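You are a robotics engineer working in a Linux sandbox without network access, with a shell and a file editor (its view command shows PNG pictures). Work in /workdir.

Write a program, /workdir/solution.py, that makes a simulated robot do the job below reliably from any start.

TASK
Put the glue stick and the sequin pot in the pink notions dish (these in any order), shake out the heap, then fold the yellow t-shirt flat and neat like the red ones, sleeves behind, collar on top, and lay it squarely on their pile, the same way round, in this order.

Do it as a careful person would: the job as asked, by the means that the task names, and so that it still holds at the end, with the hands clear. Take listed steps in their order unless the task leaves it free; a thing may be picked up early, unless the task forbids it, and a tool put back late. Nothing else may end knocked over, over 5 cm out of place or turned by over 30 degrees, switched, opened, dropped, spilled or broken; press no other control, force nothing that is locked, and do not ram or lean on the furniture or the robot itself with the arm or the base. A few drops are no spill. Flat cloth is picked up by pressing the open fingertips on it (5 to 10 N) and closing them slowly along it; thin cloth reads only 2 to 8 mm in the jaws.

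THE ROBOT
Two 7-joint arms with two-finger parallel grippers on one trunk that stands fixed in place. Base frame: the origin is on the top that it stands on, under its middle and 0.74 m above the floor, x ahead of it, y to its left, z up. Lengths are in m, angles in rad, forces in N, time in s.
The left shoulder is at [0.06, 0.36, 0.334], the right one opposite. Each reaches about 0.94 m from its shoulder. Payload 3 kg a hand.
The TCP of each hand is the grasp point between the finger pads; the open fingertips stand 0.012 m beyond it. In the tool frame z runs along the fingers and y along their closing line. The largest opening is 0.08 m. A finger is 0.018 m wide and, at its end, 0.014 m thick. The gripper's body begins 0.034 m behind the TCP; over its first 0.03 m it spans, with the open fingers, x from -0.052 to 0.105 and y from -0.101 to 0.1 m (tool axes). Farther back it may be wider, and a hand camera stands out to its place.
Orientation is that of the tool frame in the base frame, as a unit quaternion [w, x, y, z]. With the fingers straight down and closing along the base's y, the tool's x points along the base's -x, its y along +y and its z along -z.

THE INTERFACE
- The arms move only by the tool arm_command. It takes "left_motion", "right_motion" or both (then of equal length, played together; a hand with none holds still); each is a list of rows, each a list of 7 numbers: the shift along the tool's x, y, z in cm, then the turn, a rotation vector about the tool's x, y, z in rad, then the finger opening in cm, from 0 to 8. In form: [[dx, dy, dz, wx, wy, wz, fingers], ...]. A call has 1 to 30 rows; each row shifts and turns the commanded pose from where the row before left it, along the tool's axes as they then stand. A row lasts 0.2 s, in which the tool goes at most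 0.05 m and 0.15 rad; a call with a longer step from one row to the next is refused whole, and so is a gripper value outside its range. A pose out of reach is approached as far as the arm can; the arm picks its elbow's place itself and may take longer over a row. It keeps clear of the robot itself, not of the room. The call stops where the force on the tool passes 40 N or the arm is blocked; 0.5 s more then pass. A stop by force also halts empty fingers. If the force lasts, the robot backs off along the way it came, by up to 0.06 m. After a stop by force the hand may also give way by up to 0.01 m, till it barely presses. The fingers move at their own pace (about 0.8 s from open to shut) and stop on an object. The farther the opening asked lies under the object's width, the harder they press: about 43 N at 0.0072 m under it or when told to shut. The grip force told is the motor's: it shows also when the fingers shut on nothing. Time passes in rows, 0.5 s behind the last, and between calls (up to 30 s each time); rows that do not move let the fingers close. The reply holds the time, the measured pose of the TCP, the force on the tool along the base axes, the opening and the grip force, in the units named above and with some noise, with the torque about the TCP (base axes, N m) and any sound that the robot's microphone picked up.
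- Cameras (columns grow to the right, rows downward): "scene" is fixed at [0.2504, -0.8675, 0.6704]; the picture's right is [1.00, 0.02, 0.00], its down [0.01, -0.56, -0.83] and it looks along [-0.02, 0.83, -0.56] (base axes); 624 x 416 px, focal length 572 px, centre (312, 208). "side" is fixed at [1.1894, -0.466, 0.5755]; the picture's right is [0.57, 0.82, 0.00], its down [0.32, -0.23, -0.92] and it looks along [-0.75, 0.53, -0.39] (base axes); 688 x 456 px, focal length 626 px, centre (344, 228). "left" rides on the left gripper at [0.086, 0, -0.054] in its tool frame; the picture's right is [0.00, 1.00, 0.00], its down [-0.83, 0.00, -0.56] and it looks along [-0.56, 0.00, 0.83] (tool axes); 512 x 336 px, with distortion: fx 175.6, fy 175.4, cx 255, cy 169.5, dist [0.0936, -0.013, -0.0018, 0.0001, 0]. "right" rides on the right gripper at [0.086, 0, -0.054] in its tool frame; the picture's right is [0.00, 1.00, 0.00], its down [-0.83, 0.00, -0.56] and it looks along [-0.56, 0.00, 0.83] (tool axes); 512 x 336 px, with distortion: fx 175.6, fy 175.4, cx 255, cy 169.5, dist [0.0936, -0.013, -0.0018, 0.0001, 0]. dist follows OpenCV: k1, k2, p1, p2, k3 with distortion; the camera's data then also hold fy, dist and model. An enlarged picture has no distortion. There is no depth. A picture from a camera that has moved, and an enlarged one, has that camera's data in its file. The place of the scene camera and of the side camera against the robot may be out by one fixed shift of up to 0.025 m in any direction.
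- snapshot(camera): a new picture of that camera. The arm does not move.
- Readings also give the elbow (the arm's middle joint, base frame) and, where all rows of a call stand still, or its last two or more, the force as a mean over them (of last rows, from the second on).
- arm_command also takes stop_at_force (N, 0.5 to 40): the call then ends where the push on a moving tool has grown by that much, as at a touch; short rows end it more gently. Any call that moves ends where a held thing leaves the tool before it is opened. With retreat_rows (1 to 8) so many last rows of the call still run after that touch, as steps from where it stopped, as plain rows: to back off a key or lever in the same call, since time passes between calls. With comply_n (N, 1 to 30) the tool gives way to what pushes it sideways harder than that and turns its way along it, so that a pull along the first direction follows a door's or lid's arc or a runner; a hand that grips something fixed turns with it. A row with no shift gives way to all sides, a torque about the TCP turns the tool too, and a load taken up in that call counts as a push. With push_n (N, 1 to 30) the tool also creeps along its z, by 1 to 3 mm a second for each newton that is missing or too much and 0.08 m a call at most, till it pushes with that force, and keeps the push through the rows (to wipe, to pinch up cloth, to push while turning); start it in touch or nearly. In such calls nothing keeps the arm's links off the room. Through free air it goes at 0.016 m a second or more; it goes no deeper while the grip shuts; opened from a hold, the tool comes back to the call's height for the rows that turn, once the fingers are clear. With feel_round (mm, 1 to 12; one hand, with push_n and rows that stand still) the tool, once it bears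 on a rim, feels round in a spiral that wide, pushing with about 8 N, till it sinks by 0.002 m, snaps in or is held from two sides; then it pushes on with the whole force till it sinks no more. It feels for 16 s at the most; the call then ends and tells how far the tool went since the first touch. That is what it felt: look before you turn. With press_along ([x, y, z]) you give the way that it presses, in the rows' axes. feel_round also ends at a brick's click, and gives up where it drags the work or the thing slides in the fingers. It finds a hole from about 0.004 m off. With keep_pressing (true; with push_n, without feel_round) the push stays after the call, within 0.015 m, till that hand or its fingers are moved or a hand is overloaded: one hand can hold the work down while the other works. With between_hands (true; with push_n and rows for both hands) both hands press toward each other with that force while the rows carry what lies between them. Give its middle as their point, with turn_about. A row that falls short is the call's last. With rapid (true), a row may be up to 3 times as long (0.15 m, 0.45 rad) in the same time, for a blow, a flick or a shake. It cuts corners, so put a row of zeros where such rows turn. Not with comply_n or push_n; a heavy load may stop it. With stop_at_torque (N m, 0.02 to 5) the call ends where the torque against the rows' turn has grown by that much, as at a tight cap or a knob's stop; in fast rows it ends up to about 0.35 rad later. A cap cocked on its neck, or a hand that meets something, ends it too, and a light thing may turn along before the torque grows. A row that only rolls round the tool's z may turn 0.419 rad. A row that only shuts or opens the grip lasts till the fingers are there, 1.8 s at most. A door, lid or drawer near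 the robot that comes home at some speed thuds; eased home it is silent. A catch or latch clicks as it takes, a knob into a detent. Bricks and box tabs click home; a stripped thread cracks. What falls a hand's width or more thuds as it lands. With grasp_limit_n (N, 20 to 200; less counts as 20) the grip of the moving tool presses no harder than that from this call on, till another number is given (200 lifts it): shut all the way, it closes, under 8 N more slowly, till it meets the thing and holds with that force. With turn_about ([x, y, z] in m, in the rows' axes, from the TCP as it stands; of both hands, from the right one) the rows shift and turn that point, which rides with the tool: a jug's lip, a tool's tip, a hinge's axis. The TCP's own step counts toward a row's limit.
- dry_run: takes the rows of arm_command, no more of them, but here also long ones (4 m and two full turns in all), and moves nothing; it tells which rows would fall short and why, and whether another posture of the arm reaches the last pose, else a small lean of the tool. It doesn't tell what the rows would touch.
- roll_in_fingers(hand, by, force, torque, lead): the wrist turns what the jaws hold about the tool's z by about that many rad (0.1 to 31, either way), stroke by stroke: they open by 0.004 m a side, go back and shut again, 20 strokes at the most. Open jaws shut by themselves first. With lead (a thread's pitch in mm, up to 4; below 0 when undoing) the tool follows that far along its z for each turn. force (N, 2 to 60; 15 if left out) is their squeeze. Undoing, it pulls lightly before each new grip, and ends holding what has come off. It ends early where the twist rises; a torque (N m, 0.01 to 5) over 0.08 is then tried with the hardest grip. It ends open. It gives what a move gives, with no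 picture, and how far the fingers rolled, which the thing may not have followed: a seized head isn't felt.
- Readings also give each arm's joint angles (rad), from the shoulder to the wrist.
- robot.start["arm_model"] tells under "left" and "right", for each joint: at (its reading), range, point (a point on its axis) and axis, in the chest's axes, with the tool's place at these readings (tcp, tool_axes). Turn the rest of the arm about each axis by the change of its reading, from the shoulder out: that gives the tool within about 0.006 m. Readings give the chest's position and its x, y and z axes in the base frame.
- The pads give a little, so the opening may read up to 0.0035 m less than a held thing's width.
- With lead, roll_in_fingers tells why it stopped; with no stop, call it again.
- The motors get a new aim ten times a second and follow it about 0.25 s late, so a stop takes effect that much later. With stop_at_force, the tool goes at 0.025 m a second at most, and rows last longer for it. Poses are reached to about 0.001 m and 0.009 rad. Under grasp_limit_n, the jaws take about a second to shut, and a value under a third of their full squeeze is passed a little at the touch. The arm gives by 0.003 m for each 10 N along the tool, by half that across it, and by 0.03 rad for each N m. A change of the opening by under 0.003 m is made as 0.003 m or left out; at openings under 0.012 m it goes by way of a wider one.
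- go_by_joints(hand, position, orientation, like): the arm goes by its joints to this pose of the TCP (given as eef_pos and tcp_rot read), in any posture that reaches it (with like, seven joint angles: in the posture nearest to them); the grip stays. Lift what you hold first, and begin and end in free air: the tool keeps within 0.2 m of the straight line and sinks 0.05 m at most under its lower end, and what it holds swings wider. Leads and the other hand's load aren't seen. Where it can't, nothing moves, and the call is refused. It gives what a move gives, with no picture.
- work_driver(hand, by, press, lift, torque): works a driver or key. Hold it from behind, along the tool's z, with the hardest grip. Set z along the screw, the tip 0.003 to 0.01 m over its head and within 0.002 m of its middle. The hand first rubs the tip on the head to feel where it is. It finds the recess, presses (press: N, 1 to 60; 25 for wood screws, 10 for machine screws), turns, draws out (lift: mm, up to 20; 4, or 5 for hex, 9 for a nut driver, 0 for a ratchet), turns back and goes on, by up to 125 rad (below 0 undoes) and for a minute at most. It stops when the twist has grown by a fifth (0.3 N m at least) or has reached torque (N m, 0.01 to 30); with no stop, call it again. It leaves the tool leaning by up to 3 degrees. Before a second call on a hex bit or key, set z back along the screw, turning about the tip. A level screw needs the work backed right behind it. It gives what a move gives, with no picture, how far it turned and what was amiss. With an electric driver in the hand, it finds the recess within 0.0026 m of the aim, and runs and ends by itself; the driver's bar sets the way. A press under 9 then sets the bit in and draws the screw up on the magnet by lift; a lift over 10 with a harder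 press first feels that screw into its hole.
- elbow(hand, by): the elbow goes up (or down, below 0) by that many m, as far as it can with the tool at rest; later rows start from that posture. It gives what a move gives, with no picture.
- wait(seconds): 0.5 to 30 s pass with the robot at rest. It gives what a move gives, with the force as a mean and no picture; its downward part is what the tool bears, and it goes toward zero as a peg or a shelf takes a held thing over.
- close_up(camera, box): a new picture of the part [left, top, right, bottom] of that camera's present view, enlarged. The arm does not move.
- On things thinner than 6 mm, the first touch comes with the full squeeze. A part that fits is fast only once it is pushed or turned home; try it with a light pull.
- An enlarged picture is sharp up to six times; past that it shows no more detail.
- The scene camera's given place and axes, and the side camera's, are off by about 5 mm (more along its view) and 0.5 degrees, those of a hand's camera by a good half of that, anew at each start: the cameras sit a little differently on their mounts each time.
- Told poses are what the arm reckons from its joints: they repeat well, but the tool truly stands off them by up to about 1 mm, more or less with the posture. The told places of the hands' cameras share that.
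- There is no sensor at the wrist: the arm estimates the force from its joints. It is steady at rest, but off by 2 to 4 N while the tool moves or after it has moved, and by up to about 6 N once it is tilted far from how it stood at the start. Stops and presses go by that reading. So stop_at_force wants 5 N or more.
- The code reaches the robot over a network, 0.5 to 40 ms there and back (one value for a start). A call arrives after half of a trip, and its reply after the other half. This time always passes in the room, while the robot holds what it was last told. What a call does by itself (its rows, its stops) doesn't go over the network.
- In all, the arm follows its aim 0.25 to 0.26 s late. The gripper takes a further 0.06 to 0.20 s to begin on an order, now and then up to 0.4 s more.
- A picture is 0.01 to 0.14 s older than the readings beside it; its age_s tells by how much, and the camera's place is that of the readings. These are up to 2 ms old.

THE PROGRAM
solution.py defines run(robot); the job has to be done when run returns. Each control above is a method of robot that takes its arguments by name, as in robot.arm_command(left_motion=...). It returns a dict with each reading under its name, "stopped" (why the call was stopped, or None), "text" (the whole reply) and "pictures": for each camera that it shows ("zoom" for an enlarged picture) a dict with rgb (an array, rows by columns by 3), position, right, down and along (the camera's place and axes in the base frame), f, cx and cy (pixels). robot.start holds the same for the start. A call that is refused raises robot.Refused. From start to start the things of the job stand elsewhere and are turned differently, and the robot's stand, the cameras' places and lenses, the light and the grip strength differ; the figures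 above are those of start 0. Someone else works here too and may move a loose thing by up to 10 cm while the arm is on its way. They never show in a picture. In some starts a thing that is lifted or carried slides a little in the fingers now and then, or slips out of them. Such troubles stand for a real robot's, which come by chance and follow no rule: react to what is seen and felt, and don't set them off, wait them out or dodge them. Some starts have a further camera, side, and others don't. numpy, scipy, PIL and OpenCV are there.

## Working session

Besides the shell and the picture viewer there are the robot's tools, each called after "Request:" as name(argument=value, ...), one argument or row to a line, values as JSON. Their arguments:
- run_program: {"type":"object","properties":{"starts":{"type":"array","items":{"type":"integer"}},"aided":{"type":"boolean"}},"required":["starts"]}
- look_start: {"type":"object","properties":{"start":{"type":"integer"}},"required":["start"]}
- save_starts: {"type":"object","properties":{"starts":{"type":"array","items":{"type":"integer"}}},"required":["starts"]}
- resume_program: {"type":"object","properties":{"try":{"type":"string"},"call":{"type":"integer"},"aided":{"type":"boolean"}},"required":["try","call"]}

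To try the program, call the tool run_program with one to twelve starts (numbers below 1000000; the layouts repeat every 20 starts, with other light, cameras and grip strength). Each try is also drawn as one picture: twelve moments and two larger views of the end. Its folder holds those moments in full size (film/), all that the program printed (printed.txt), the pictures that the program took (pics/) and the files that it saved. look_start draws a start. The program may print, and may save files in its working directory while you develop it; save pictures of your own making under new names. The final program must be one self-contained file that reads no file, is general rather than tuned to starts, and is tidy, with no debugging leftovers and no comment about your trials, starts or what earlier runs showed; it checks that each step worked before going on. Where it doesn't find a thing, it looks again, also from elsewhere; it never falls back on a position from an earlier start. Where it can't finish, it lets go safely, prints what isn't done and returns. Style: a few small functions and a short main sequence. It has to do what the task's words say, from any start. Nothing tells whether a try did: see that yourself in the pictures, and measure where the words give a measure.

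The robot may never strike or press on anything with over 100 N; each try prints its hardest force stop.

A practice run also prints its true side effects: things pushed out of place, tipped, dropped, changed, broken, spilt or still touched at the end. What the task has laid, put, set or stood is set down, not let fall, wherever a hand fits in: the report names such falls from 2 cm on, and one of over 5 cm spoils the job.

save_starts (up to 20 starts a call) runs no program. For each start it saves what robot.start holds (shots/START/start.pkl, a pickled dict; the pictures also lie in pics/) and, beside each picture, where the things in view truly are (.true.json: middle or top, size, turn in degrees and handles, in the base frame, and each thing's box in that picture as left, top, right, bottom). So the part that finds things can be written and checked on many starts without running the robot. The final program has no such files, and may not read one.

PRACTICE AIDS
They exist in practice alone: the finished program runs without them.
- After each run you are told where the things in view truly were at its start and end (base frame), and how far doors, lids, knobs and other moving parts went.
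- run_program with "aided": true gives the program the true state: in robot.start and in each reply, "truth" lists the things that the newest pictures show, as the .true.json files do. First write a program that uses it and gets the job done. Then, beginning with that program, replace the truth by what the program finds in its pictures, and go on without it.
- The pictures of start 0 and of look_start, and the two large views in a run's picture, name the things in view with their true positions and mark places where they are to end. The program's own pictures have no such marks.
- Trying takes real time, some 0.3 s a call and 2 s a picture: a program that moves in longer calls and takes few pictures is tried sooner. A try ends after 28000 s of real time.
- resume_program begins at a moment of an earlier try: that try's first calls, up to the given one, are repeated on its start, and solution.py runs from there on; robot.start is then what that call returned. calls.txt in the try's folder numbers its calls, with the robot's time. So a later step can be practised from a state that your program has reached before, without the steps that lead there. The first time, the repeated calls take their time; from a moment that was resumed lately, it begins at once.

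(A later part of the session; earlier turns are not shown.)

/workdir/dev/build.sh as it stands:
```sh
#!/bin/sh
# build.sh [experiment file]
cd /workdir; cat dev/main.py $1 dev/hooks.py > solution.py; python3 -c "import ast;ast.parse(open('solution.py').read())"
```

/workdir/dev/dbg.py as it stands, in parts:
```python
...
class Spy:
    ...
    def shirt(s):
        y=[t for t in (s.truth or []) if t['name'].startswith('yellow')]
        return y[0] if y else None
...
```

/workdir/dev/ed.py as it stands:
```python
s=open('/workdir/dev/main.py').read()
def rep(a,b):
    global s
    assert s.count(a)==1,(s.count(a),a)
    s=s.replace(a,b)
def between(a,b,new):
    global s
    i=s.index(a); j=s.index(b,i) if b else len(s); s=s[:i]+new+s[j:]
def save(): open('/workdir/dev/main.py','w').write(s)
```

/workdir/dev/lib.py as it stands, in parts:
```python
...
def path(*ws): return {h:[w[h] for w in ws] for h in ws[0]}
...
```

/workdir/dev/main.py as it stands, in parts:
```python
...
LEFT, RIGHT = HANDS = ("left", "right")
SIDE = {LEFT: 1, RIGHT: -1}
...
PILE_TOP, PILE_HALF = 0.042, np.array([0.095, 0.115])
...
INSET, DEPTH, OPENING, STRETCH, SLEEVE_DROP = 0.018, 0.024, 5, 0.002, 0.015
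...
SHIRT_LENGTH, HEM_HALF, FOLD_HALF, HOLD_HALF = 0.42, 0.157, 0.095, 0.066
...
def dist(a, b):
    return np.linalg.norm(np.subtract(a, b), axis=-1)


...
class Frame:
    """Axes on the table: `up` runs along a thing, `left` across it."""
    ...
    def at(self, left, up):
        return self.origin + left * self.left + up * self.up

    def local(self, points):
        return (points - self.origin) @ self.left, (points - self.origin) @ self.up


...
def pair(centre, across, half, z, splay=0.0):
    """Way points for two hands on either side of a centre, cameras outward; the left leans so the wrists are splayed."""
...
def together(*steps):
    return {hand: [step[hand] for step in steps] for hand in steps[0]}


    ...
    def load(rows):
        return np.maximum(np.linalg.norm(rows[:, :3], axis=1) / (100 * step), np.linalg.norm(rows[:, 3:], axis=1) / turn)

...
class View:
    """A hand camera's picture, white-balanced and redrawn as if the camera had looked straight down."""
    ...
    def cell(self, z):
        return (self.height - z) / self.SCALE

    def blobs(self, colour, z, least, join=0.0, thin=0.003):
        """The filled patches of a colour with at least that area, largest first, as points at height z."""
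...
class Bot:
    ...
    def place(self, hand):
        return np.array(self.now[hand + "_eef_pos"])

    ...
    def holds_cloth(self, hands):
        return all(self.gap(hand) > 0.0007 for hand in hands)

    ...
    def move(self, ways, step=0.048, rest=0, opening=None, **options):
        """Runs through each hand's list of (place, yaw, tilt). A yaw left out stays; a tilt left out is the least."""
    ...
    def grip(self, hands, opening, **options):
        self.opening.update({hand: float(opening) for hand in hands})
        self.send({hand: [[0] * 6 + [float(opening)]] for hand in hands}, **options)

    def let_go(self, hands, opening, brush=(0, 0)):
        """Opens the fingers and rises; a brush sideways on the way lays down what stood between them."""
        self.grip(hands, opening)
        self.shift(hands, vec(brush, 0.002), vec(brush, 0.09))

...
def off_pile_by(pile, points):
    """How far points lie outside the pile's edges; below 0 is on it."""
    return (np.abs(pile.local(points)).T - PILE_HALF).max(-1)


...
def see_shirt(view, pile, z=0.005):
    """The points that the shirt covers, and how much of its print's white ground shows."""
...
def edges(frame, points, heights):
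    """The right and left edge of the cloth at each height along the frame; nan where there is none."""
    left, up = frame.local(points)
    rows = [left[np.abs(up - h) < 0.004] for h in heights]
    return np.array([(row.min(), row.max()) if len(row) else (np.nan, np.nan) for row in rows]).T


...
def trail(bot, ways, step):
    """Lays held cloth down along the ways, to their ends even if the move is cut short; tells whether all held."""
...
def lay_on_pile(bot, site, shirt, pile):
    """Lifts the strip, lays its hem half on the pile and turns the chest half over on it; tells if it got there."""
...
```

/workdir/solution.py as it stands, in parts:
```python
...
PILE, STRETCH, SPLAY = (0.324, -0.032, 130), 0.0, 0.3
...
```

View /workdir/dev/out/s.png

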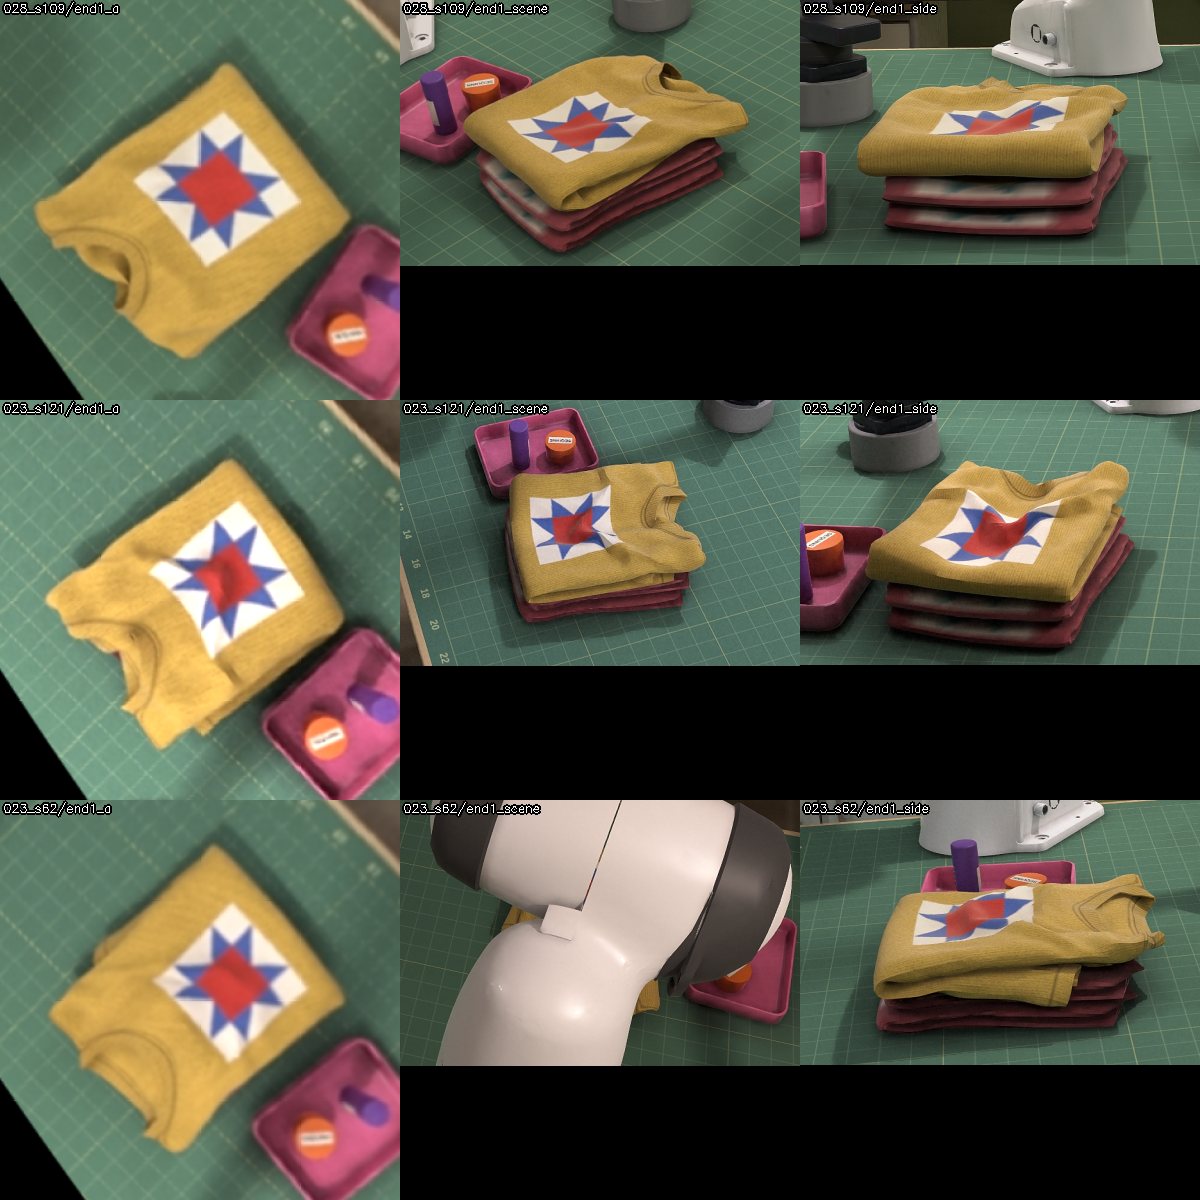

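```bash
cd /workdir && cat > dev/t8.py <<'EOF'
import sys; sys.path.insert(0,'/workdir/dev')
from main import *
import glob,pickle
ims=[]
for s in (63,87,89,66):
    pic,g,o,u,T,r=pickle.load(open('runs/023_start%d/end1.pkl'%s,'rb')); pile=Frame(o,u); view=View(pic,g); z=0.054
    r,c=np.round((o-view.foot)/view.cell(z)+360).astype(int)
    rgb=view.rgb[r-120:r+120,c-120:c+120]; h=view.hsv[r-120:r+120,c-120:c+120]
    m=(h[...,0]>31)&(h[...,0]<60)&(h[...,1]>0.45)
    ims.append(np.vstack([np.clip(rgb[...,::-1]*255,0,255),np.dstack([m*255]*3)]).astype(np.uint8))
    y=(h[...,0]>25)&(h[...,0]<70)&(h[...,1]>0.35); print(s,g,np.percentile(h[y][:,0],[1,10,50,90,99]),np.percentile(h[y][:,1],[1,10,50,90]))
cv2.imwrite('dev/out/s.png',np.hstack(ims))
EOF
python3 dev/t8.py
```

```text
63 [0.96078431 1.015625   1.07920792] [36.67115627 38.09877968 39.02193832 39.83425102 48.94779804] [0.36620923 0.4808341  0.60729456 0.62045837]
87 [1.03157895 1.04       1.        ] [30.26900625 36.25872993 38.20341873 38.98773384 47.01465702] [0.36428266 0.48090787 0.61056039 0.63198319]
89 [1.225      1.28712871 1.34567901] [29.92188169 36.72093468 38.89728165 39.94546127 49.66571293] [0.3640632  0.47170162 0.60278025 0.6314932 ]
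66 [0.85964912 0.87248322 0.87903226] [27.7968996  35.98633385 38.68850899 40.09166527 45.58349247] [0.36364819 0.46578057 0.58917239 0.61957514]
```

View /workdir/dev/out/s.png

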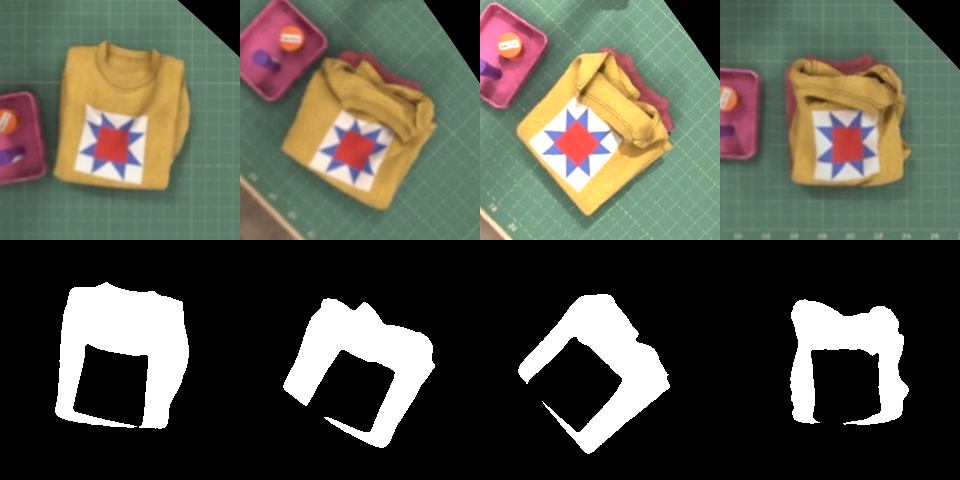

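```bash
cd /workdir && cat > /tmp/e.py <<'EOF'
import sys; sys.path.insert(0,'dev')
from ed import rep, between, save
between('def shoulder_spots','def draw_nearer','''def strip_frame(shirt, points):
    """The frame along the middle of the folded strip."""
    heights = np.arange(0.03, 0.38, 0.02)
    middles = edges(shirt, points, heights).mean(0)
    slope, offset = np.polyfit(heights, middles, 1)
    return Frame(shirt.at(offset, 0), shirt.up + slope * shirt.left)


def shoulder_spots(strip, points):
    """Spots just inside the strip's upper corners, low enough for the pinch to take the folded sleeves too."""
    right, left = np.nanmean(edges(strip, points, [0.35, 0.365, 0.38]), axis=1)
    half = min((left - right) / 2, min(left, -right) + 0.004) - INSET
    across, up = strip.local(points)
    top = np.mean([up[np.abs(across - side * half) < 0.006].max() for side in (1, -1)])
    return {hand: strip.at(SIDE[hand] * half, top - DEPTH) for hand in HANDS}


''')
rep('''        spots = shoulder_spots(shirt, points)
''','''        shirt = strip_frame(shirt, points)
        spots = shoulder_spots(shirt, points)
''')
between('def lay_on_pile','def fold_onto_pile','''def lay_on_pile(bot, site, shirt, pile):
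    """Lifts the strip, lays its hem half on the pile and turns the chest half over on it; tells if it got there."""
    def over_pile(up, z, roll=0.0, wider=0.0):
        points = pair(pile.at(0, up), -pile.left, half + wider, PILE_TOP + z, SPLAY)
        return {hand: (p, yaw, tilt - roll * pile.up) for hand, (p, yaw, tilt) in points.items()}

    half, start = dist(bot.place(LEFT), bot.place(RIGHT)) / 2, (bot.place(LEFT) + bot.place(RIGHT))[:2] / 2
    lift = [pair(start - back * shirt.up, shirt.left, half, z, SPLAY) for back, z in ((0.03, 0.12), (0.14, 0.3), (0.2, 0.51))]
    bot.move(together(*lift, over_pile(0.084, 0.47)), step=0.035, rest=5)
    if not bot.holds_cloth(HANDS):
        trail(bot, together(*[pair(site.at(0, up), site.left, half, z, SPLAY) for up, z in ((0.38, 0.5), (0.1, 0.03))]), 0.04)
        bot.let_go(HANDS, 5)
        return False
    s = DEPTH + OPENING / 200 - 0.049
    path = [(0.084, 0.44 - s), (0.01, 0.39 - s), (-0.169, 0.2 - s), (-0.079, 0.17 - s, 0.1), (0.01 - s / 2, 0.12 - s / 2, 0.2), (0.067 - s, 0.065, 0.3)]
    trail(bot, together(*[over_pile(*point) for point in path]), 0.03)
    bot.grip(HANDS, 4)
    bot.move(together(over_pile(0.087 - s, 0.065, 0.3)), step=0.02)
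    bot.move(together(over_pile(0.08 - s, 0.15, 0.15), over_pile(-0.03, 0.26, wider=0.06)))
    return True


def lies_neatly(bot, pile):
    """Whether the shirt covers the pile edge to edge, with its whole print flat on top and away from the collar."""
    view, z = bot.look(pile.origin, z=0.4, lead=0.066), PILE_TOP + 0.012
    cloth = see_shirt(view, pile, z)
    white = view.white(pile.at(*np.mgrid[-0.08:0.08:0.002, -0.11:0.06:0.002].reshape(2, -1, 1)), z)
    if cloth is None or len(white) * 0.002 ** 2 < 0.0045:
        return False
    extents = np.array([(part.max(), -part.min()) for part in pile.local(cloth.points)])
    sides = np.abs(edges(pile, cloth.points, np.arange(-0.08, 0.09, 0.02)))
    collar = edges(Frame(pile.origin, -pile.left), cloth.points, np.arange(-0.06, 0.07, 0.02))[1]
    bare = [red for red in view.blobs("red", PILE_TOP, 0.001) if off_pile_by(pile, red.mean(0)) < 0.03]
    return bool(np.all(np.abs(extents - PILE_HALF[:, None]) < 0.02) and np.all(np.abs(extents.sum(1) - 2 * PILE_HALF) < 0.022)
                and np.all(sides > 0.072) and np.all(collar > 0.088) and all(off_pile_by(pile, red).max() < 0.02 for red in bare))


''')
rep('INSET, DEPTH, OPENING, STRETCH, SLEEVE_DROP = 0.018, 0.024, 5, 0.002, 0.015','INSET, DEPTH, OPENING, SPLAY, SLEEVE_DROP = 0.018, 0.024, 5, 0.3, 0.007')
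rep('2 * FOLD_HALF + 0.008) - tip_left','2 * FOLD_HALF + 0.004) - tip_left')
save()
EOF
python3 /tmp/e.py && cat > dev/x1.py <<'EOF'

import os
_st = int(os.getcwd().split('start')[-1])
INSET, DEPTH, OPENING = [(0.018, 0.024, 5), (0.022, 0.038, 4), (0.028, 0.034, 4)][_st // 20 % 3]
MOST_FOLDS = 1
EOF
cat > dev/t9.py <<'EOF'
import sys; sys.path.insert(0,'/workdir/dev')
from main import *
import glob,pickle
class B:
    def look(s,*a,**k): return s.v
for d in sorted(g for r in sys.argv[1:] for g in glob.glob('runs/%s_*/end*.pkl'%r)):
    pic,g,o,u,T,r=pickle.load(open(d,'rb')); b=B(); b.v=View(pic,g); print(d[5:],lies_neatly(b,Frame(o,u)))
EOF
python3 dev/t9.py 023 026 027 028; sh dev/build.sh dev/x1.py; grep -n "_fmt\|_final" solution.py | head -3
```

```text
023_start109/end1.pkl False
023_start117/end1.pkl False
023_start121/end1.pkl True
023_start62/end1.pkl True
023_start63/end1.pkl True
023_start66/end1.pkl False
023_start78/end1.pkl True
023_start81/end1.pkl False
023_start87/end1.pkl False
023_start89/end1.pkl False
026_start109/end1.pkl False
027_start109/end1.pkl False
028_start109/end1.pkl True
948:def _fmt(x):
951:    if isinstance(x, dict): return '{' + ' '.join(_fmt(v) for v in x.values()) + '}'
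953:    if isinstance(x, (tuple, list)): return '(' + ' '.join(map(_fmt, x)) + ')'
```

Request:
run_program(
  starts=[120,128,133,136,157,152,154,159,164,175,165,171],
  aided=true,
)

```text
start 120: the program ran to its end; ended at 331 s after 177 calls; force stops 0; side effects: none; picture: runs/029_start120/film.png
truly, at the start (base frame, m): glue stick middle [0.455, -0.005, 0.036], turned 21.0 degrees; pink notions dish top [0.163, -0.217, 0.004], turned 44.0 degrees; sequin pot middle [0.714, 0.312, 0.015], turned 46.0 degrees; yellow t-shirt middle [0.571, 0.151, 0.032], its own corners (two of the hem, then the upper outer ends) [[0.63, 0.099, 0.001], [0.573, 0.143, 0.001], [0.606, 0.255, 0.001], [0.556, 0.058, 0.001]], the middle of its top edge [0.528, 0.226, 0.005], 21% lying open; quilting frame back left post lock middle [0.589, 1.046, 0.125], turned to -0.0 degrees (shut 0.0, open 80.0); quilting frame left rail knob middle [0.791, 0.929, 0.215], turned to 0.0 degrees (shut 0.0, open 180.0); quilting frame front left post lock middle [0.777, 0.871, 0.125], turned to -0.0 degrees (shut 0.0, open 80.0)
truly, at the end (base frame, m): glue stick middle [0.187, -0.23, 0.04], turned -72.0 degrees; pink notions dish top [0.163, -0.217, 0.004], turned 44.0 degrees; sequin pot middle [0.149, -0.189, 0.019], turned -87.0 degrees; yellow t-shirt middle [0.248, -0.05, 0.056], its own corners (two of the hem, then the upper outer ends) [[0.192, -0.008, 0.051], [0.22, 0.005, 0.05], [0.213, 0.005, 0.048], [0.25, 0.003, 0.059]], the middle of its top edge [0.17, 0.039, 0.032], 28% lying open; folded red t-shirt middle [0.251, -0.049, 0.031], turned 44.0 degrees; folded red t-shirt middle [0.259, -0.043, 0.01], turned 42.0 degrees; notions dish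 middle [0.163, -0.217, 0.014], turned 44.0 degrees
truly, parts that move: quilting frame back left post lock turns from 0 (shut) to 80 (open) degrees: -0 at the start, -0 to -0 on the way, -0 at the end; quilting frame left rail knob turns from 0 (shut) to 180 (open) degrees: 0 at the start, 0 to 0 on the way, 0 at the end; quilting frame front left post lock turns from 0 (shut) to 80 (open) degrees: -0 at the start, -0 to -0 on the way, -0 at the end

start 128: the program ran to its end; ended at 548 s after 276 calls; force stops 0; side effects: none; picture: runs/029_start128/film.png
truly, at the start (base frame, m): glue stick middle [0.536, 0.007, 0.036], turned 58.0 degrees; pink notions dish top [0.233, -0.233, 0.004], turned 38.0 degrees; sequin pot middle [0.798, 0.32, 0.015], turned 50.0 degrees; yellow t-shirt middle [0.659, 0.16, 0.032], its own corners (two of the hem, then the upper outer ends) [[0.6, 0.212, 0.001], [0.658, 0.168, 0.001], [0.625, 0.056, 0.001], [0.675, 0.253, 0.001]], the middle of its top edge [0.703, 0.085, 0.005], 21% lying open; folded red t-shirt middle [0.319, -0.032, 0.031], turned 45.0 degrees; folded red t-shirt middle [0.326, -0.026, 0.01], turned 43.0 degrees; notions dish middle [0.233, -0.233, 0.014], turned 38.0 degrees
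truly, at the end (base frame, m): glue stick middle [0.256, -0.247, 0.04], turned -46.0 degrees; pink notions dish top [0.233, -0.233, 0.004], turned 38.0 degrees; sequin pot middle [0.224, -0.203, 0.019], turned -89.0 degrees; yellow t-shirt middle [0.324, -0.035, 0.056], its own corners (two of the hem, then the upper outer ends) [[0.257, -0.019, 0.051], [0.312, 0.02, 0.05], [0.337, 0.043, 0.047], [0.3, -0.003, 0.05]], the middle of its top edge [0.23, 0.06, 0.039], 30% lying open; folded red t-shirt middle [0.319, -0.032, 0.031], turned 45.0 degrees; folded red t-shirt middle [0.326, -0.026, 0.01], turned 43.0 degrees; notions dish middle [0.233, -0.233, 0.014], turned 38.0 degrees
truly, parts that move: quilting frame front left post lock turns from 0 (shut) to 80 (open) degrees: -0 at the start, -0 to -0 on the way, -0 at the end

start 133: the program ran to its end; ended at 397 s after 202 calls; force stops 0; side effects: none; picture: runs/029_start133/film.png
truly, at the start (base frame, m): glue stick middle [0.53, 0.002, 0.036], turned 51.0 degrees; pink notions dish top [0.213, -0.207, 0.004], turned 60.0 degrees; sequin pot middle [0.784, 0.312, 0.015], turned 47.0 degrees; yellow t-shirt middle [0.659, 0.16, 0.032], its own corners (two of the hem, then the upper outer ends) [[0.6, 0.212, 0.001], [0.658, 0.168, 0.001], [0.625, 0.055, 0.001], [0.675, 0.253, 0.001]], the middle of its top edge [0.703, 0.085, 0.005], 21% lying open
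truly, at the end (base frame, m): glue stick middle [0.238, -0.214, 0.04], turned -32.0 degrees; pink notions dish top [0.213, -0.207, 0.004], turned 60.0 degrees; sequin pot middle [0.193, -0.184, 0.019], turned -69.0 degrees; yellow t-shirt middle [0.338, -0.036, 0.055], its own corners (two of the hem, then the upper outer ends) [[0.274, -0.017, 0.051], [0.321, 0.043, 0.05], [0.281, -0.012, 0.051], [0.324, 0.021, 0.062]], the middle of its top edge [0.243, 0.047, 0.037], 30% lying open; folded red t-shirt middle [0.337, -0.028, 0.031], turned 47.0 degrees; folded red t-shirt middle [0.343, -0.022, 0.01], turned 44.0 degrees; notions dish middle [0.213, -0.207, 0.014], turned 60.0 degrees
truly, parts that move: brown carton back bottom flap turns from 90 (shut) to 0 (open) degrees: 0 at the start, 0 to 0 on the way, 0 at the end; brown carton right bottom flap turns from 90 (shut) to 0 (open) degrees: -0 at the start, -0 to -0 on the way, -0 at the end; brown carton front bottom flap turns from 90 (shut) to 0 (open) degrees: 0 at the start, 0 to 0 on the way, 0 at the end; brown carton left bottom flap turns from 90 (shut) to 0 (open) degrees: 0 at the start, 0 to 0 on the way, 0 at the end; quilting frame front left post lock turns from 0 (shut) to 80 (open) degrees: -0 at the start, -0 to -0 on the way, -0 at the end

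start 136: the program ran to its end; ended at 387 s after 202 calls; force stops 0; side effects: none; picture: runs/029_start136/film.png
truly, at the start (base frame, m): glue stick middle [0.549, 0.0, 0.036], turned 28.0 degrees; pink notions dish top [0.212, -0.212, 0.004], turned 45.0 degrees; sequin pot middle [0.809, 0.337, 0.015], turned 55.0 degrees; yellow t-shirt middle [0.659, 0.16, 0.032], its own corners (two of the hem, then the upper outer ends) [[0.6, 0.212, 0.001], [0.658, 0.168, 0.001], [0.625, 0.056, 0.001], [0.675, 0.253, 0.001]], the middle of its top edge [0.703, 0.085, 0.005], 21% lying open; quilting frame back left post lock middle [0.659, 1.046, 0.125], turned to -0.0 degrees (shut 0.0, open 80.0); quilting frame front left post lock middle [0.848, 0.871, 0.125], turned to -0.0 degrees (shut 0.0, open 80.0); folded red t-shirt middle [0.333, -0.074, 0.031], turned 48.0 degrees; folded red t-shirt middle [0.338, -0.068, 0.01], turned 45.0 degrees
truly, at the end (base frame, m): glue stick middle [0.238, -0.225, 0.04], turned -72.0 degrees; pink notions dish top [0.212, -0.212, 0.004], turned 45.0 degrees; sequin pot middle [0.202, -0.184, 0.019], turned -78.0 degrees; yellow t-shirt middle [0.334, -0.085, 0.051], its own corners (two of the hem, then the upper outer ends) [[0.204, -0.088, 0.021], [0.323, -0.004, 0.054], [0.382, 0.032, 0.05], [0.313, -0.124, 0.055]], the middle of its top edge [0.241, 0.006, 0.049], 34% lying open; folded red t-shirt middle [0.333, -0.074, 0.031], turned 48.0 degrees; folded red t-shirt middle [0.338, -0.068, 0.01], turned 45.0 degrees; notions dish middle [0.212, -0.212, 0.014], turned 45.0 degrees
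truly, parts that move: quilting frame back left post lock turns from 0 (shut) to 80 (open) degrees: -0 at the start, -0 to -0 on the way, -0 at the end; quilting frame front left post lock turns from 0 (shut) to 80 (open) degrees: -0 at the start, -0 to -0 on the way, -0 at the end

start 157: the program ran to its end; ended at 320 s after 179 calls; force stops 0; side effects: none; picture: runs/029_start157/film.png
truly, at the start (base frame, m): glue stick middle [0.445, 0.002, 0.036], turned 30.0 degrees; pink notions dish top [0.138, -0.207, 0.004], turned 41.0 degrees; sequin pot middle [0.728, 0.305, 0.015], turned 63.0 degrees; yellow t-shirt middle [0.571, 0.151, 0.032], its own corners (two of the hem, then the upper outer ends) [[0.63, 0.099, 0.001], [0.573, 0.143, 0.001], [0.606, 0.256, 0.001], [0.556, 0.058, 0.001]], the middle of its top edge [0.528, 0.226, 0.005], 21% lying open
truly, at the end (base frame, m): glue stick middle [0.158, -0.221, 0.04], turned -66.0 degrees; pink notions dish top [0.137, -0.206, 0.004], turned 41.0 degrees; sequin pot middle [0.122, -0.178, 0.019], turned -72.0 degrees; yellow t-shirt middle [0.261, -0.064, 0.057], its own corners (two of the hem, then the upper outer ends) [[0.176, -0.017, 0.049], [0.225, -0.017, 0.051], [0.217, -0.013, 0.047], [0.254, -0.059, 0.047]], the middle of its top edge [0.226, -0.018, 0.089], 26% lying open; folded red t-shirt middle [0.26, -0.052, 0.031], turned 46.0 degrees; folded red t-shirt middle [0.267, -0.046, 0.01], turned 43.0 degrees; notions dish middle [0.137, -0.206, 0.014], turned 41.0 degrees
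truly, parts that move: quilting frame front left post lock turns from 0 (shut) to 80 (open) degrees: -0 at the start, -0 to -0 on the way, -0 at the end

start 152: the program ran to its end; ended at 400 s after 202 calls; force stops 0; side effects: none; picture: runs/029_start152/film.png
truly, at the start (base frame, m): glue stick middle [0.529, -0.009, 0.036], turned 48.0 degrees; pink notions dish top [0.211, -0.206, 0.004], turned 34.0 degrees; sequin pot middle [0.806, 0.32, 0.015], turned 27.0 degrees; yellow t-shirt middle [0.659, 0.16, 0.032], its own corners (two of the hem, then the upper outer ends) [[0.6, 0.212, 0.001], [0.658, 0.168, 0.001], [0.625, 0.056, 0.001], [0.675, 0.253, 0.001]], the middle of its top edge [0.703, 0.085, 0.005], 21% lying open; folded red t-shirt middle [0.348, -0.056, 0.031], turned 48.0 degrees; folded red t-shirt middle [0.352, -0.05, 0.01], turned 45.0 degrees; notions dish middle [0.211, -0.206, 0.014], turned 34.0 degrees
truly, at the end (base frame, m): glue stick middle [0.233, -0.221, 0.04], turned -60.0 degrees; pink notions dish top [0.211, -0.206, 0.004], turned 34.0 degrees; sequin pot middle [0.204, -0.174, 0.019], turned -118.0 degrees; yellow t-shirt middle [0.361, -0.063, 0.06], its own corners (two of the hem, then the upper outer ends) [[0.256, -0.035, 0.053], [0.338, 0.027, 0.05], [0.36, -0.007, 0.048], [0.339, -0.097, 0.055]], the middle of its top edge [0.333, -0.044, 0.087], 26% lying open; folded red t-shirt middle [0.348, -0.056, 0.031], turned 48.0 degrees; folded red t-shirt middle [0.352, -0.05, 0.01], turned 45.0 degrees; notions dish middle [0.211, -0.206, 0.014], turned 34.0 degrees
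truly, parts that move: brown carton back bottom flap turns from 90 (shut) to 0 (open) degrees: 0 at the start, 0 to 0 on the way, 0 at the end; brown carton right bottom flap turns from 90 (shut) to 0 (open) degrees: -0 at the start, -0 to -0 on the way, -0 at the end; brown carton front bottom flap turns from 90 (shut) to 0 (open) degrees: 0 at the start, 0 to 0 on the way, 0 at the end; brown carton left bottom flap turns from 90 (shut) to 0 (open) degrees: 0 at the start, 0 to 0 on the way, 0 at the end; quilting frame front left post lock turns from 0 (shut) to 80 (open) degrees: -0 at the start, -0 to -0 on the way, -0 at the end; quilting frame back left post lock turns from 0 (shut) to 80 (open) degrees: -0 at the start, -0 to -0 on the way, -0 at the end

start 154: the program ran to its end; ended at 385 s after 200 calls; force stops 0; side effects: none; picture: runs/029_start154/film.png
truly, at the start (base frame, m): glue stick middle [0.518, 0.001, 0.036], turned 37.0 degrees; pink notions dish top [0.222, -0.208, 0.004], turned 47.0 degrees; sequin pot middle [0.795, 0.305, 0.015], turned 77.0 degrees; yellow t-shirt middle [0.659, 0.16, 0.032], its own corners (two of the hem, then the upper outer ends) [[0.6, 0.212, 0.001], [0.658, 0.168, 0.001], [0.625, 0.055, 0.001], [0.675, 0.253, 0.001]], the middle of its top edge [0.703, 0.085, 0.005], 21% lying open; quilting frame back left post lock middle [0.66, 1.046, 0.125], turned to -0.0 degrees (shut 0.0, open 80.0); folded red t-shirt middle [0.326, -0.045, 0.031], turned 51.0 degrees; folded red t-shirt middle [0.328, -0.041, 0.01], turned 48.0 degrees; quilting frame left rail knob middle [0.861, 0.929, 0.215], turned to 0.0 degrees (shut 0.0, open 180.0); quilting frame front left post lock middle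 [0.848, 0.871, 0.125], turned to -0.0 degrees (shut 0.0, open 80.0); notions dish middle [0.222, -0.208, 0.014], turned 47.0 degrees
truly, at the end (base frame, m): glue stick middle [0.247, -0.22, 0.04], turned -58.0 degrees; pink notions dish top [0.222, -0.208, 0.004], turned 47.0 degrees; sequin pot middle [0.208, -0.181, 0.019], turned -52.0 degrees; yellow t-shirt middle [0.334, -0.055, 0.06], its own corners (two of the hem, then the upper outer ends) [[0.27, -0.025, 0.053], [0.287, -0.009, 0.051], [0.321, 0.009, 0.053], [0.317, -0.019, 0.056]], the middle of its top edge [0.307, -0.025, 0.096], 24% lying open; folded red t-shirt middle [0.326, -0.045, 0.031], turned 51.0 degrees; folded red t-shirt middle [0.328, -0.041, 0.01], turned 48.0 degrees; notions dish middle [0.222, -0.208, 0.014], turned 47.0 degrees
truly, parts that move: quilting frame back left post lock turns from 0 (shut) to 80 (open) degrees: -0 at the start, -0 to -0 on the way, -0 at the end; quilting frame left rail knob turns from 0 (shut) to 180 (open) degrees: 0 at the start, 0 to 0 on the way, 0 at the end; quilting frame front left post lock turns from 0 (shut) to 80 (open) degrees: -0 at the start, -0 to -0 on the way, -0 at the end; brown carton back bottom flap turns from 90 (shut) to 0 (open) degrees: 0 at the start, 0 to 0 on the way, 0 at the end; brown carton right bottom flap turns from 90 (shut) to 0 (open) degrees: -0 at the start, -0 to -0 on the way, -0 at the end; brown carton front bottom flap turns from 90 (shut) to 0 (open) degrees: 0 at the start, 0 to 0 on the way, 0 at the end; brown carton left bottom flap turns from 90 (shut) to 0 (open) degrees: 0 at the start, 0 to 0 on the way, 0 at the end

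start 159: the program ran to its end; ended at 404 s after 223 calls; force stops 0; side effects: none; picture: runs/029_start159/film.png
truly, at the start (base frame, m): glue stick middle [0.523, -0.013, 0.036], turned 47.0 degrees; pink notions dish top [0.212, -0.212, 0.004], turned 45.0 degrees; sequin pot middle [0.809, 0.297, 0.015], turned 32.0 degrees; yellow t-shirt middle [0.659, 0.16, 0.032], its own corners (two of the hem, then the upper outer ends) [[0.6, 0.212, 0.001], [0.658, 0.168, 0.001], [0.625, 0.055, 0.001], [0.675, 0.253, 0.001]], the middle of its top edge [0.703, 0.085, 0.005], 21% lying open; folded red t-shirt middle [0.319, -0.056, 0.031], turned 47.0 degrees; folded red t-shirt middle [0.324, -0.051, 0.01], turned 45.0 degrees; notions dish middle [0.212, -0.212, 0.014], turned 45.0 degrees
truly, at the end (base frame, m): glue stick middle [0.236, -0.221, 0.04], turned -50.0 degrees; pink notions dish top [0.212, -0.212, 0.004], turned 45.0 degrees; sequin pot middle [0.195, -0.182, 0.019], turned -122.0 degrees; yellow t-shirt middle [0.317, -0.062, 0.054], its own corners (two of the hem, then the upper outer ends) [[0.265, -0.05, 0.049], [0.317, 0.014, 0.046], [0.296, -0.013, 0.045], [0.302, 0.004, 0.053]], the middle of its top edge [0.228, 0.026, 0.027], 33% lying open; folded red t-shirt middle [0.319, -0.056, 0.031], turned 47.0 degrees; folded red t-shirt middle [0.324, -0.051, 0.01], turned 45.0 degrees; notions dish middle [0.212, -0.212, 0.014], turned 45.0 degrees
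truly, parts that move: quilting frame front left post lock turns from 0 (shut) to 80 (open) degrees: -0 at the start, -0 to -0 on the way, -0 at the end

start 164: the program ran to its end; ended at 397 s after 204 calls; force stops 0; side effects: none; picture: runs/029_start164/film.png
truly, at the start (base frame, m): glue stick middle [0.514, 0.021, 0.036], turned 56.0 degrees; pink notions dish top [0.178, -0.179, 0.004], turned 47.0 degrees; sequin pot middle [0.786, 0.359, 0.015], turned 42.0 degrees; yellow t-shirt middle [0.624, 0.195, 0.032], its own corners (two of the hem, then the upper outer ends) [[0.565, 0.248, 0.001], [0.622, 0.204, 0.001], [0.589, 0.091, 0.001], [0.64, 0.288, 0.001]], the middle of its top edge [0.667, 0.12, 0.005], 21% lying open
truly, at the end (base frame, m): glue stick middle [0.203, -0.191, 0.04], turned -39.0 degrees; pink notions dish top [0.178, -0.179, 0.004], turned 47.0 degrees; sequin pot middle [0.164, -0.151, 0.019], turned -91.0 degrees; yellow t-shirt middle [0.299, -0.012, 0.058], its own corners (two of the hem, then the upper outer ends) [[0.228, 0.014, 0.059], [0.247, 0.058, 0.056], [0.264, 0.032, 0.047], [0.297, 0.027, 0.07]], the middle of its top edge [0.224, 0.064, 0.046], 27% lying open; folded red t-shirt middle [0.294, 0.001, 0.031], turned 51.0 degrees; folded red t-shirt middle [0.296, 0.005, 0.01], turned 49.0 degrees; notions dish middle [0.178, -0.179, 0.014], turned 47.0 degrees
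truly, parts that move: brown carton back wall turns from 90 (shut) to 0 (open) degrees: 178 at the start, 178 to 178 on the way, 178 at the end; brown carton back bottom flap turns from 90 (shut) to 0 (open) degrees: 0 at the start, 0 to 0 on the way, 0 at the end; brown carton right bottom flap turns from 90 (shut) to 0 (open) degrees: -0 at the start, -0 to -0 on the way, -0 at the end; brown carton left wall turns from 90 (shut) to 0 (open) degrees: 2 at the start, 2 to 2 on the way, 2 at the end; brown carton front bottom flap turns from 90 (shut) to 0 (open) degrees: 0 at the start, 0 to 0 on the way, 0 at the end; brown carton left bottom flap turns from 90 (shut) to 0 (open) degrees: 0 at the start, 0 to 0 on the way, 0 at the end; quilting frame front left post lock turns from 0 (shut) to 80 (open) degrees: -0 at the start, -0 to -0 on the way, -0 at the end

start 175: the program ran to its end; ended at 532 s after 266 calls; force stops 1, the hardest at 40 N; side effects: none; picture: runs/029_start175/film.png
truly, at the start (base frame, m): glue stick middle [0.52, 0.004, 0.036], turned 60.0 degrees; pink notions dish top [0.212, -0.212, 0.004], turned 45.0 degrees; sequin pot middle [0.799, 0.292, 0.015], turned 57.0 degrees; yellow t-shirt middle [0.659, 0.16, 0.032], its own corners (two of the hem, then the upper outer ends) [[0.6, 0.212, 0.001], [0.658, 0.168, 0.001], [0.625, 0.056, 0.001], [0.675, 0.253, 0.001]], the middle of its top edge [0.703, 0.085, 0.005], 21% lying open; folded red t-shirt middle [0.322, -0.05, 0.031], turned 47.0 degrees
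truly, at the end (base frame, m): glue stick middle [0.243, -0.221, 0.04], turned -36.0 degrees; pink notions dish top [0.212, -0.212, 0.004], turned 45.0 degrees; sequin pot middle [0.206, -0.182, 0.019], turned -72.0 degrees; yellow t-shirt middle [0.333, -0.057, 0.057], its own corners (two of the hem, then the upper outer ends) [[0.234, -0.026, 0.052], [0.318, 0.043, 0.047], [0.288, -0.044, 0.053], [0.326, -0.032, 0.053]], the middle of its top edge [0.311, -0.026, 0.077], 26% lying open; folded red t-shirt middle [0.321, -0.05, 0.031], turned 47.0 degrees; folded red t-shirt middle [0.328, -0.045, 0.01], turned 44.0 degrees; notions dish middle [0.212, -0.212, 0.014], turned 45.0 degrees
truly, parts that move: brown carton front top flap turns from 90 (shut) to 0 (open) degrees: 0 at the start, 0 to 0 on the way, 0 at the end; brown carton left top flap turns from 90 (shut) to 0 (open) degrees: 0 at the start, 0 to 0 on the way, 0 at the end; quilting frame front left post lock turns from 0 (shut) to 80 (open) degrees: -0 at the start, -0 to -0 on the way, -0 at the end

start 165: the program ran to its end; ended at 392 s after 202 calls; force stops 0; side effects: none; picture: runs/029_start165/film.png
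truly, at the start (base frame, m): glue stick middle [0.531, -0.01, 0.036], turned 10.0 degrees; pink notions dish top [0.217, -0.215, 0.004], turned 43.0 degrees; sequin pot middle [0.813, 0.314, 0.015], turned 54.0 degrees; yellow t-shirt middle [0.659, 0.16, 0.032], its own corners (two of the hem, then the upper outer ends) [[0.6, 0.212, 0.001], [0.658, 0.168, 0.001], [0.625, 0.055, 0.001], [0.675, 0.253, 0.001]], the middle of its top edge [0.703, 0.085, 0.005], 21% lying open; quilting frame back left post lock middle [0.66, 1.046, 0.125], turned to -0.0 degrees (shut 0.0, open 80.0); folded red t-shirt middle [0.343, -0.067, 0.031], turned 38.0 degrees; folded red t-shirt middle [0.355, -0.059, 0.01], turned 36.0 degrees; quilting frame front left post lock middle [0.848, 0.871, 0.125], turned to -0.0 degrees (shut 0.0, open 80.0)
truly, at the end (base frame, m): glue stick middle [0.243, -0.228, 0.04], turned -89.0 degrees; pink notions dish top [0.217, -0.215, 0.004], turned 43.0 degrees; sequin pot middle [0.207, -0.184, 0.019], turned -79.0 degrees; yellow t-shirt middle [0.353, -0.073, 0.058], its own corners (two of the hem, then the upper outer ends) [[0.302, -0.023, 0.054], [0.317, -0.01, 0.057], [0.328, -0.022, 0.056], [0.328, -0.007, 0.067]], the middle of its top edge [0.316, 0.003, 0.07], 25% lying open; folded red t-shirt middle [0.343, -0.067, 0.031], turned 38.0 degrees; folded red t-shirt middle [0.355, -0.059, 0.01], turned 36.0 degrees; notions dish middle [0.217, -0.215, 0.014], turned 43.0 degrees
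truly, parts that move: quilting frame back left post lock turns from 0 (shut) to 80 (open) degrees: -0 at the start, -0 to -0 on the way, -0 at the end; quilting frame front left post lock turns from 0 (shut) to 80 (open) degrees: -0 at the start, -0 to -0 on the way, -0 at the end

start 171: the program ran to its end; ended at 387 s after 204 calls; force stops 0; side effects: none; picture: runs/029_start171/film.png
truly, at the start (base frame, m): glue stick middle [0.546, -0.013, 0.036], turned 53.0 degrees; pink notions dish top [0.234, -0.232, 0.004], turned 45.0 degrees; sequin pot middle [0.8, 0.302, 0.015], turned 54.0 degrees; yellow t-shirt middle [0.659, 0.16, 0.032], its own corners (two of the hem, then the upper outer ends) [[0.6, 0.212, 0.001], [0.658, 0.168, 0.001], [0.625, 0.055, 0.001], [0.675, 0.253, 0.001]], the middle of its top edge [0.703, 0.085, 0.005], 21% lying open; quilting frame back left post lock middle [0.66, 1.046, 0.125], turned to -0.0 degrees (shut 0.0, open 80.0); folded red t-shirt middle [0.351, -0.069, 0.031], turned 60.0 degrees; folded red t-shirt middle [0.351, -0.066, 0.01], turned 57.0 degrees; quilting frame left rail knob middle [0.861, 0.929, 0.215], turned to 0.0 degrees (shut 0.0, open 180.0); quilting frame front left post lock middle [0.848, 0.871, 0.125], turned to -0.0 degrees (shut 0.0, open 80.0); notions dish middle [0.234, -0.232, 0.014], turned 45.0 degrees
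truly, at the end (base frame, m): glue stick middle [0.262, -0.247, 0.04], turned -45.0 degrees; pink notions dish top [0.234, -0.232, 0.004], turned 45.0 degrees; sequin pot middle [0.227, -0.205, 0.019], turned -75.0 degrees; yellow t-shirt middle [0.368, -0.077, 0.055], its own corners (two of the hem, then the upper outer ends) [[0.283, -0.037, 0.052], [0.308, 0.007, 0.053], [0.449, -0.014, 0.028], [0.316, -0.068, 0.056]], the middle of its top edge [0.266, -0.03, 0.06], 29% lying open; folded red t-shirt middle [0.351, -0.069, 0.031], turned 60.0 degrees; folded red t-shirt middle [0.351, -0.066, 0.01], turned 57.0 degrees; notions dish middle [0.234, -0.232, 0.014], turned 45.0 degrees
truly, parts that move: quilting frame back left post lock turns from 0 (shut) to 80 (open) degrees: -0 at the start, -0 to -0 on the way, -0 at the end; quilting frame left rail knob turns from 0 (shut) to 180 (open) degrees: 0 at the start, 0 to 0 on the way, 0 at the end; quilting frame front left post lock turns from 0 (shut) to 80 (open) degrees: -0 at the start, -0 to -0 on the way, -0 at the end; brown carton back bottom flap turns from 90 (shut) to 0 (open) degrees: 0 at the start, 0 to 0 on the way, 0 at the end; brown carton right bottom flap turns from 90 (shut) to 0 (open) degrees: -0 at the start, -0 to -0 on the way, -0 at the end; brown carton front bottom flap turns from 90 (shut) to 0 (open) degrees: 0 at the start, 0 to 0 on the way, 0 at the end; brown carton left bottom flap turns from 90 (shut) to 0 (open) degrees: 0 at the start, 0 to 0 on the way, 0 at the end
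```

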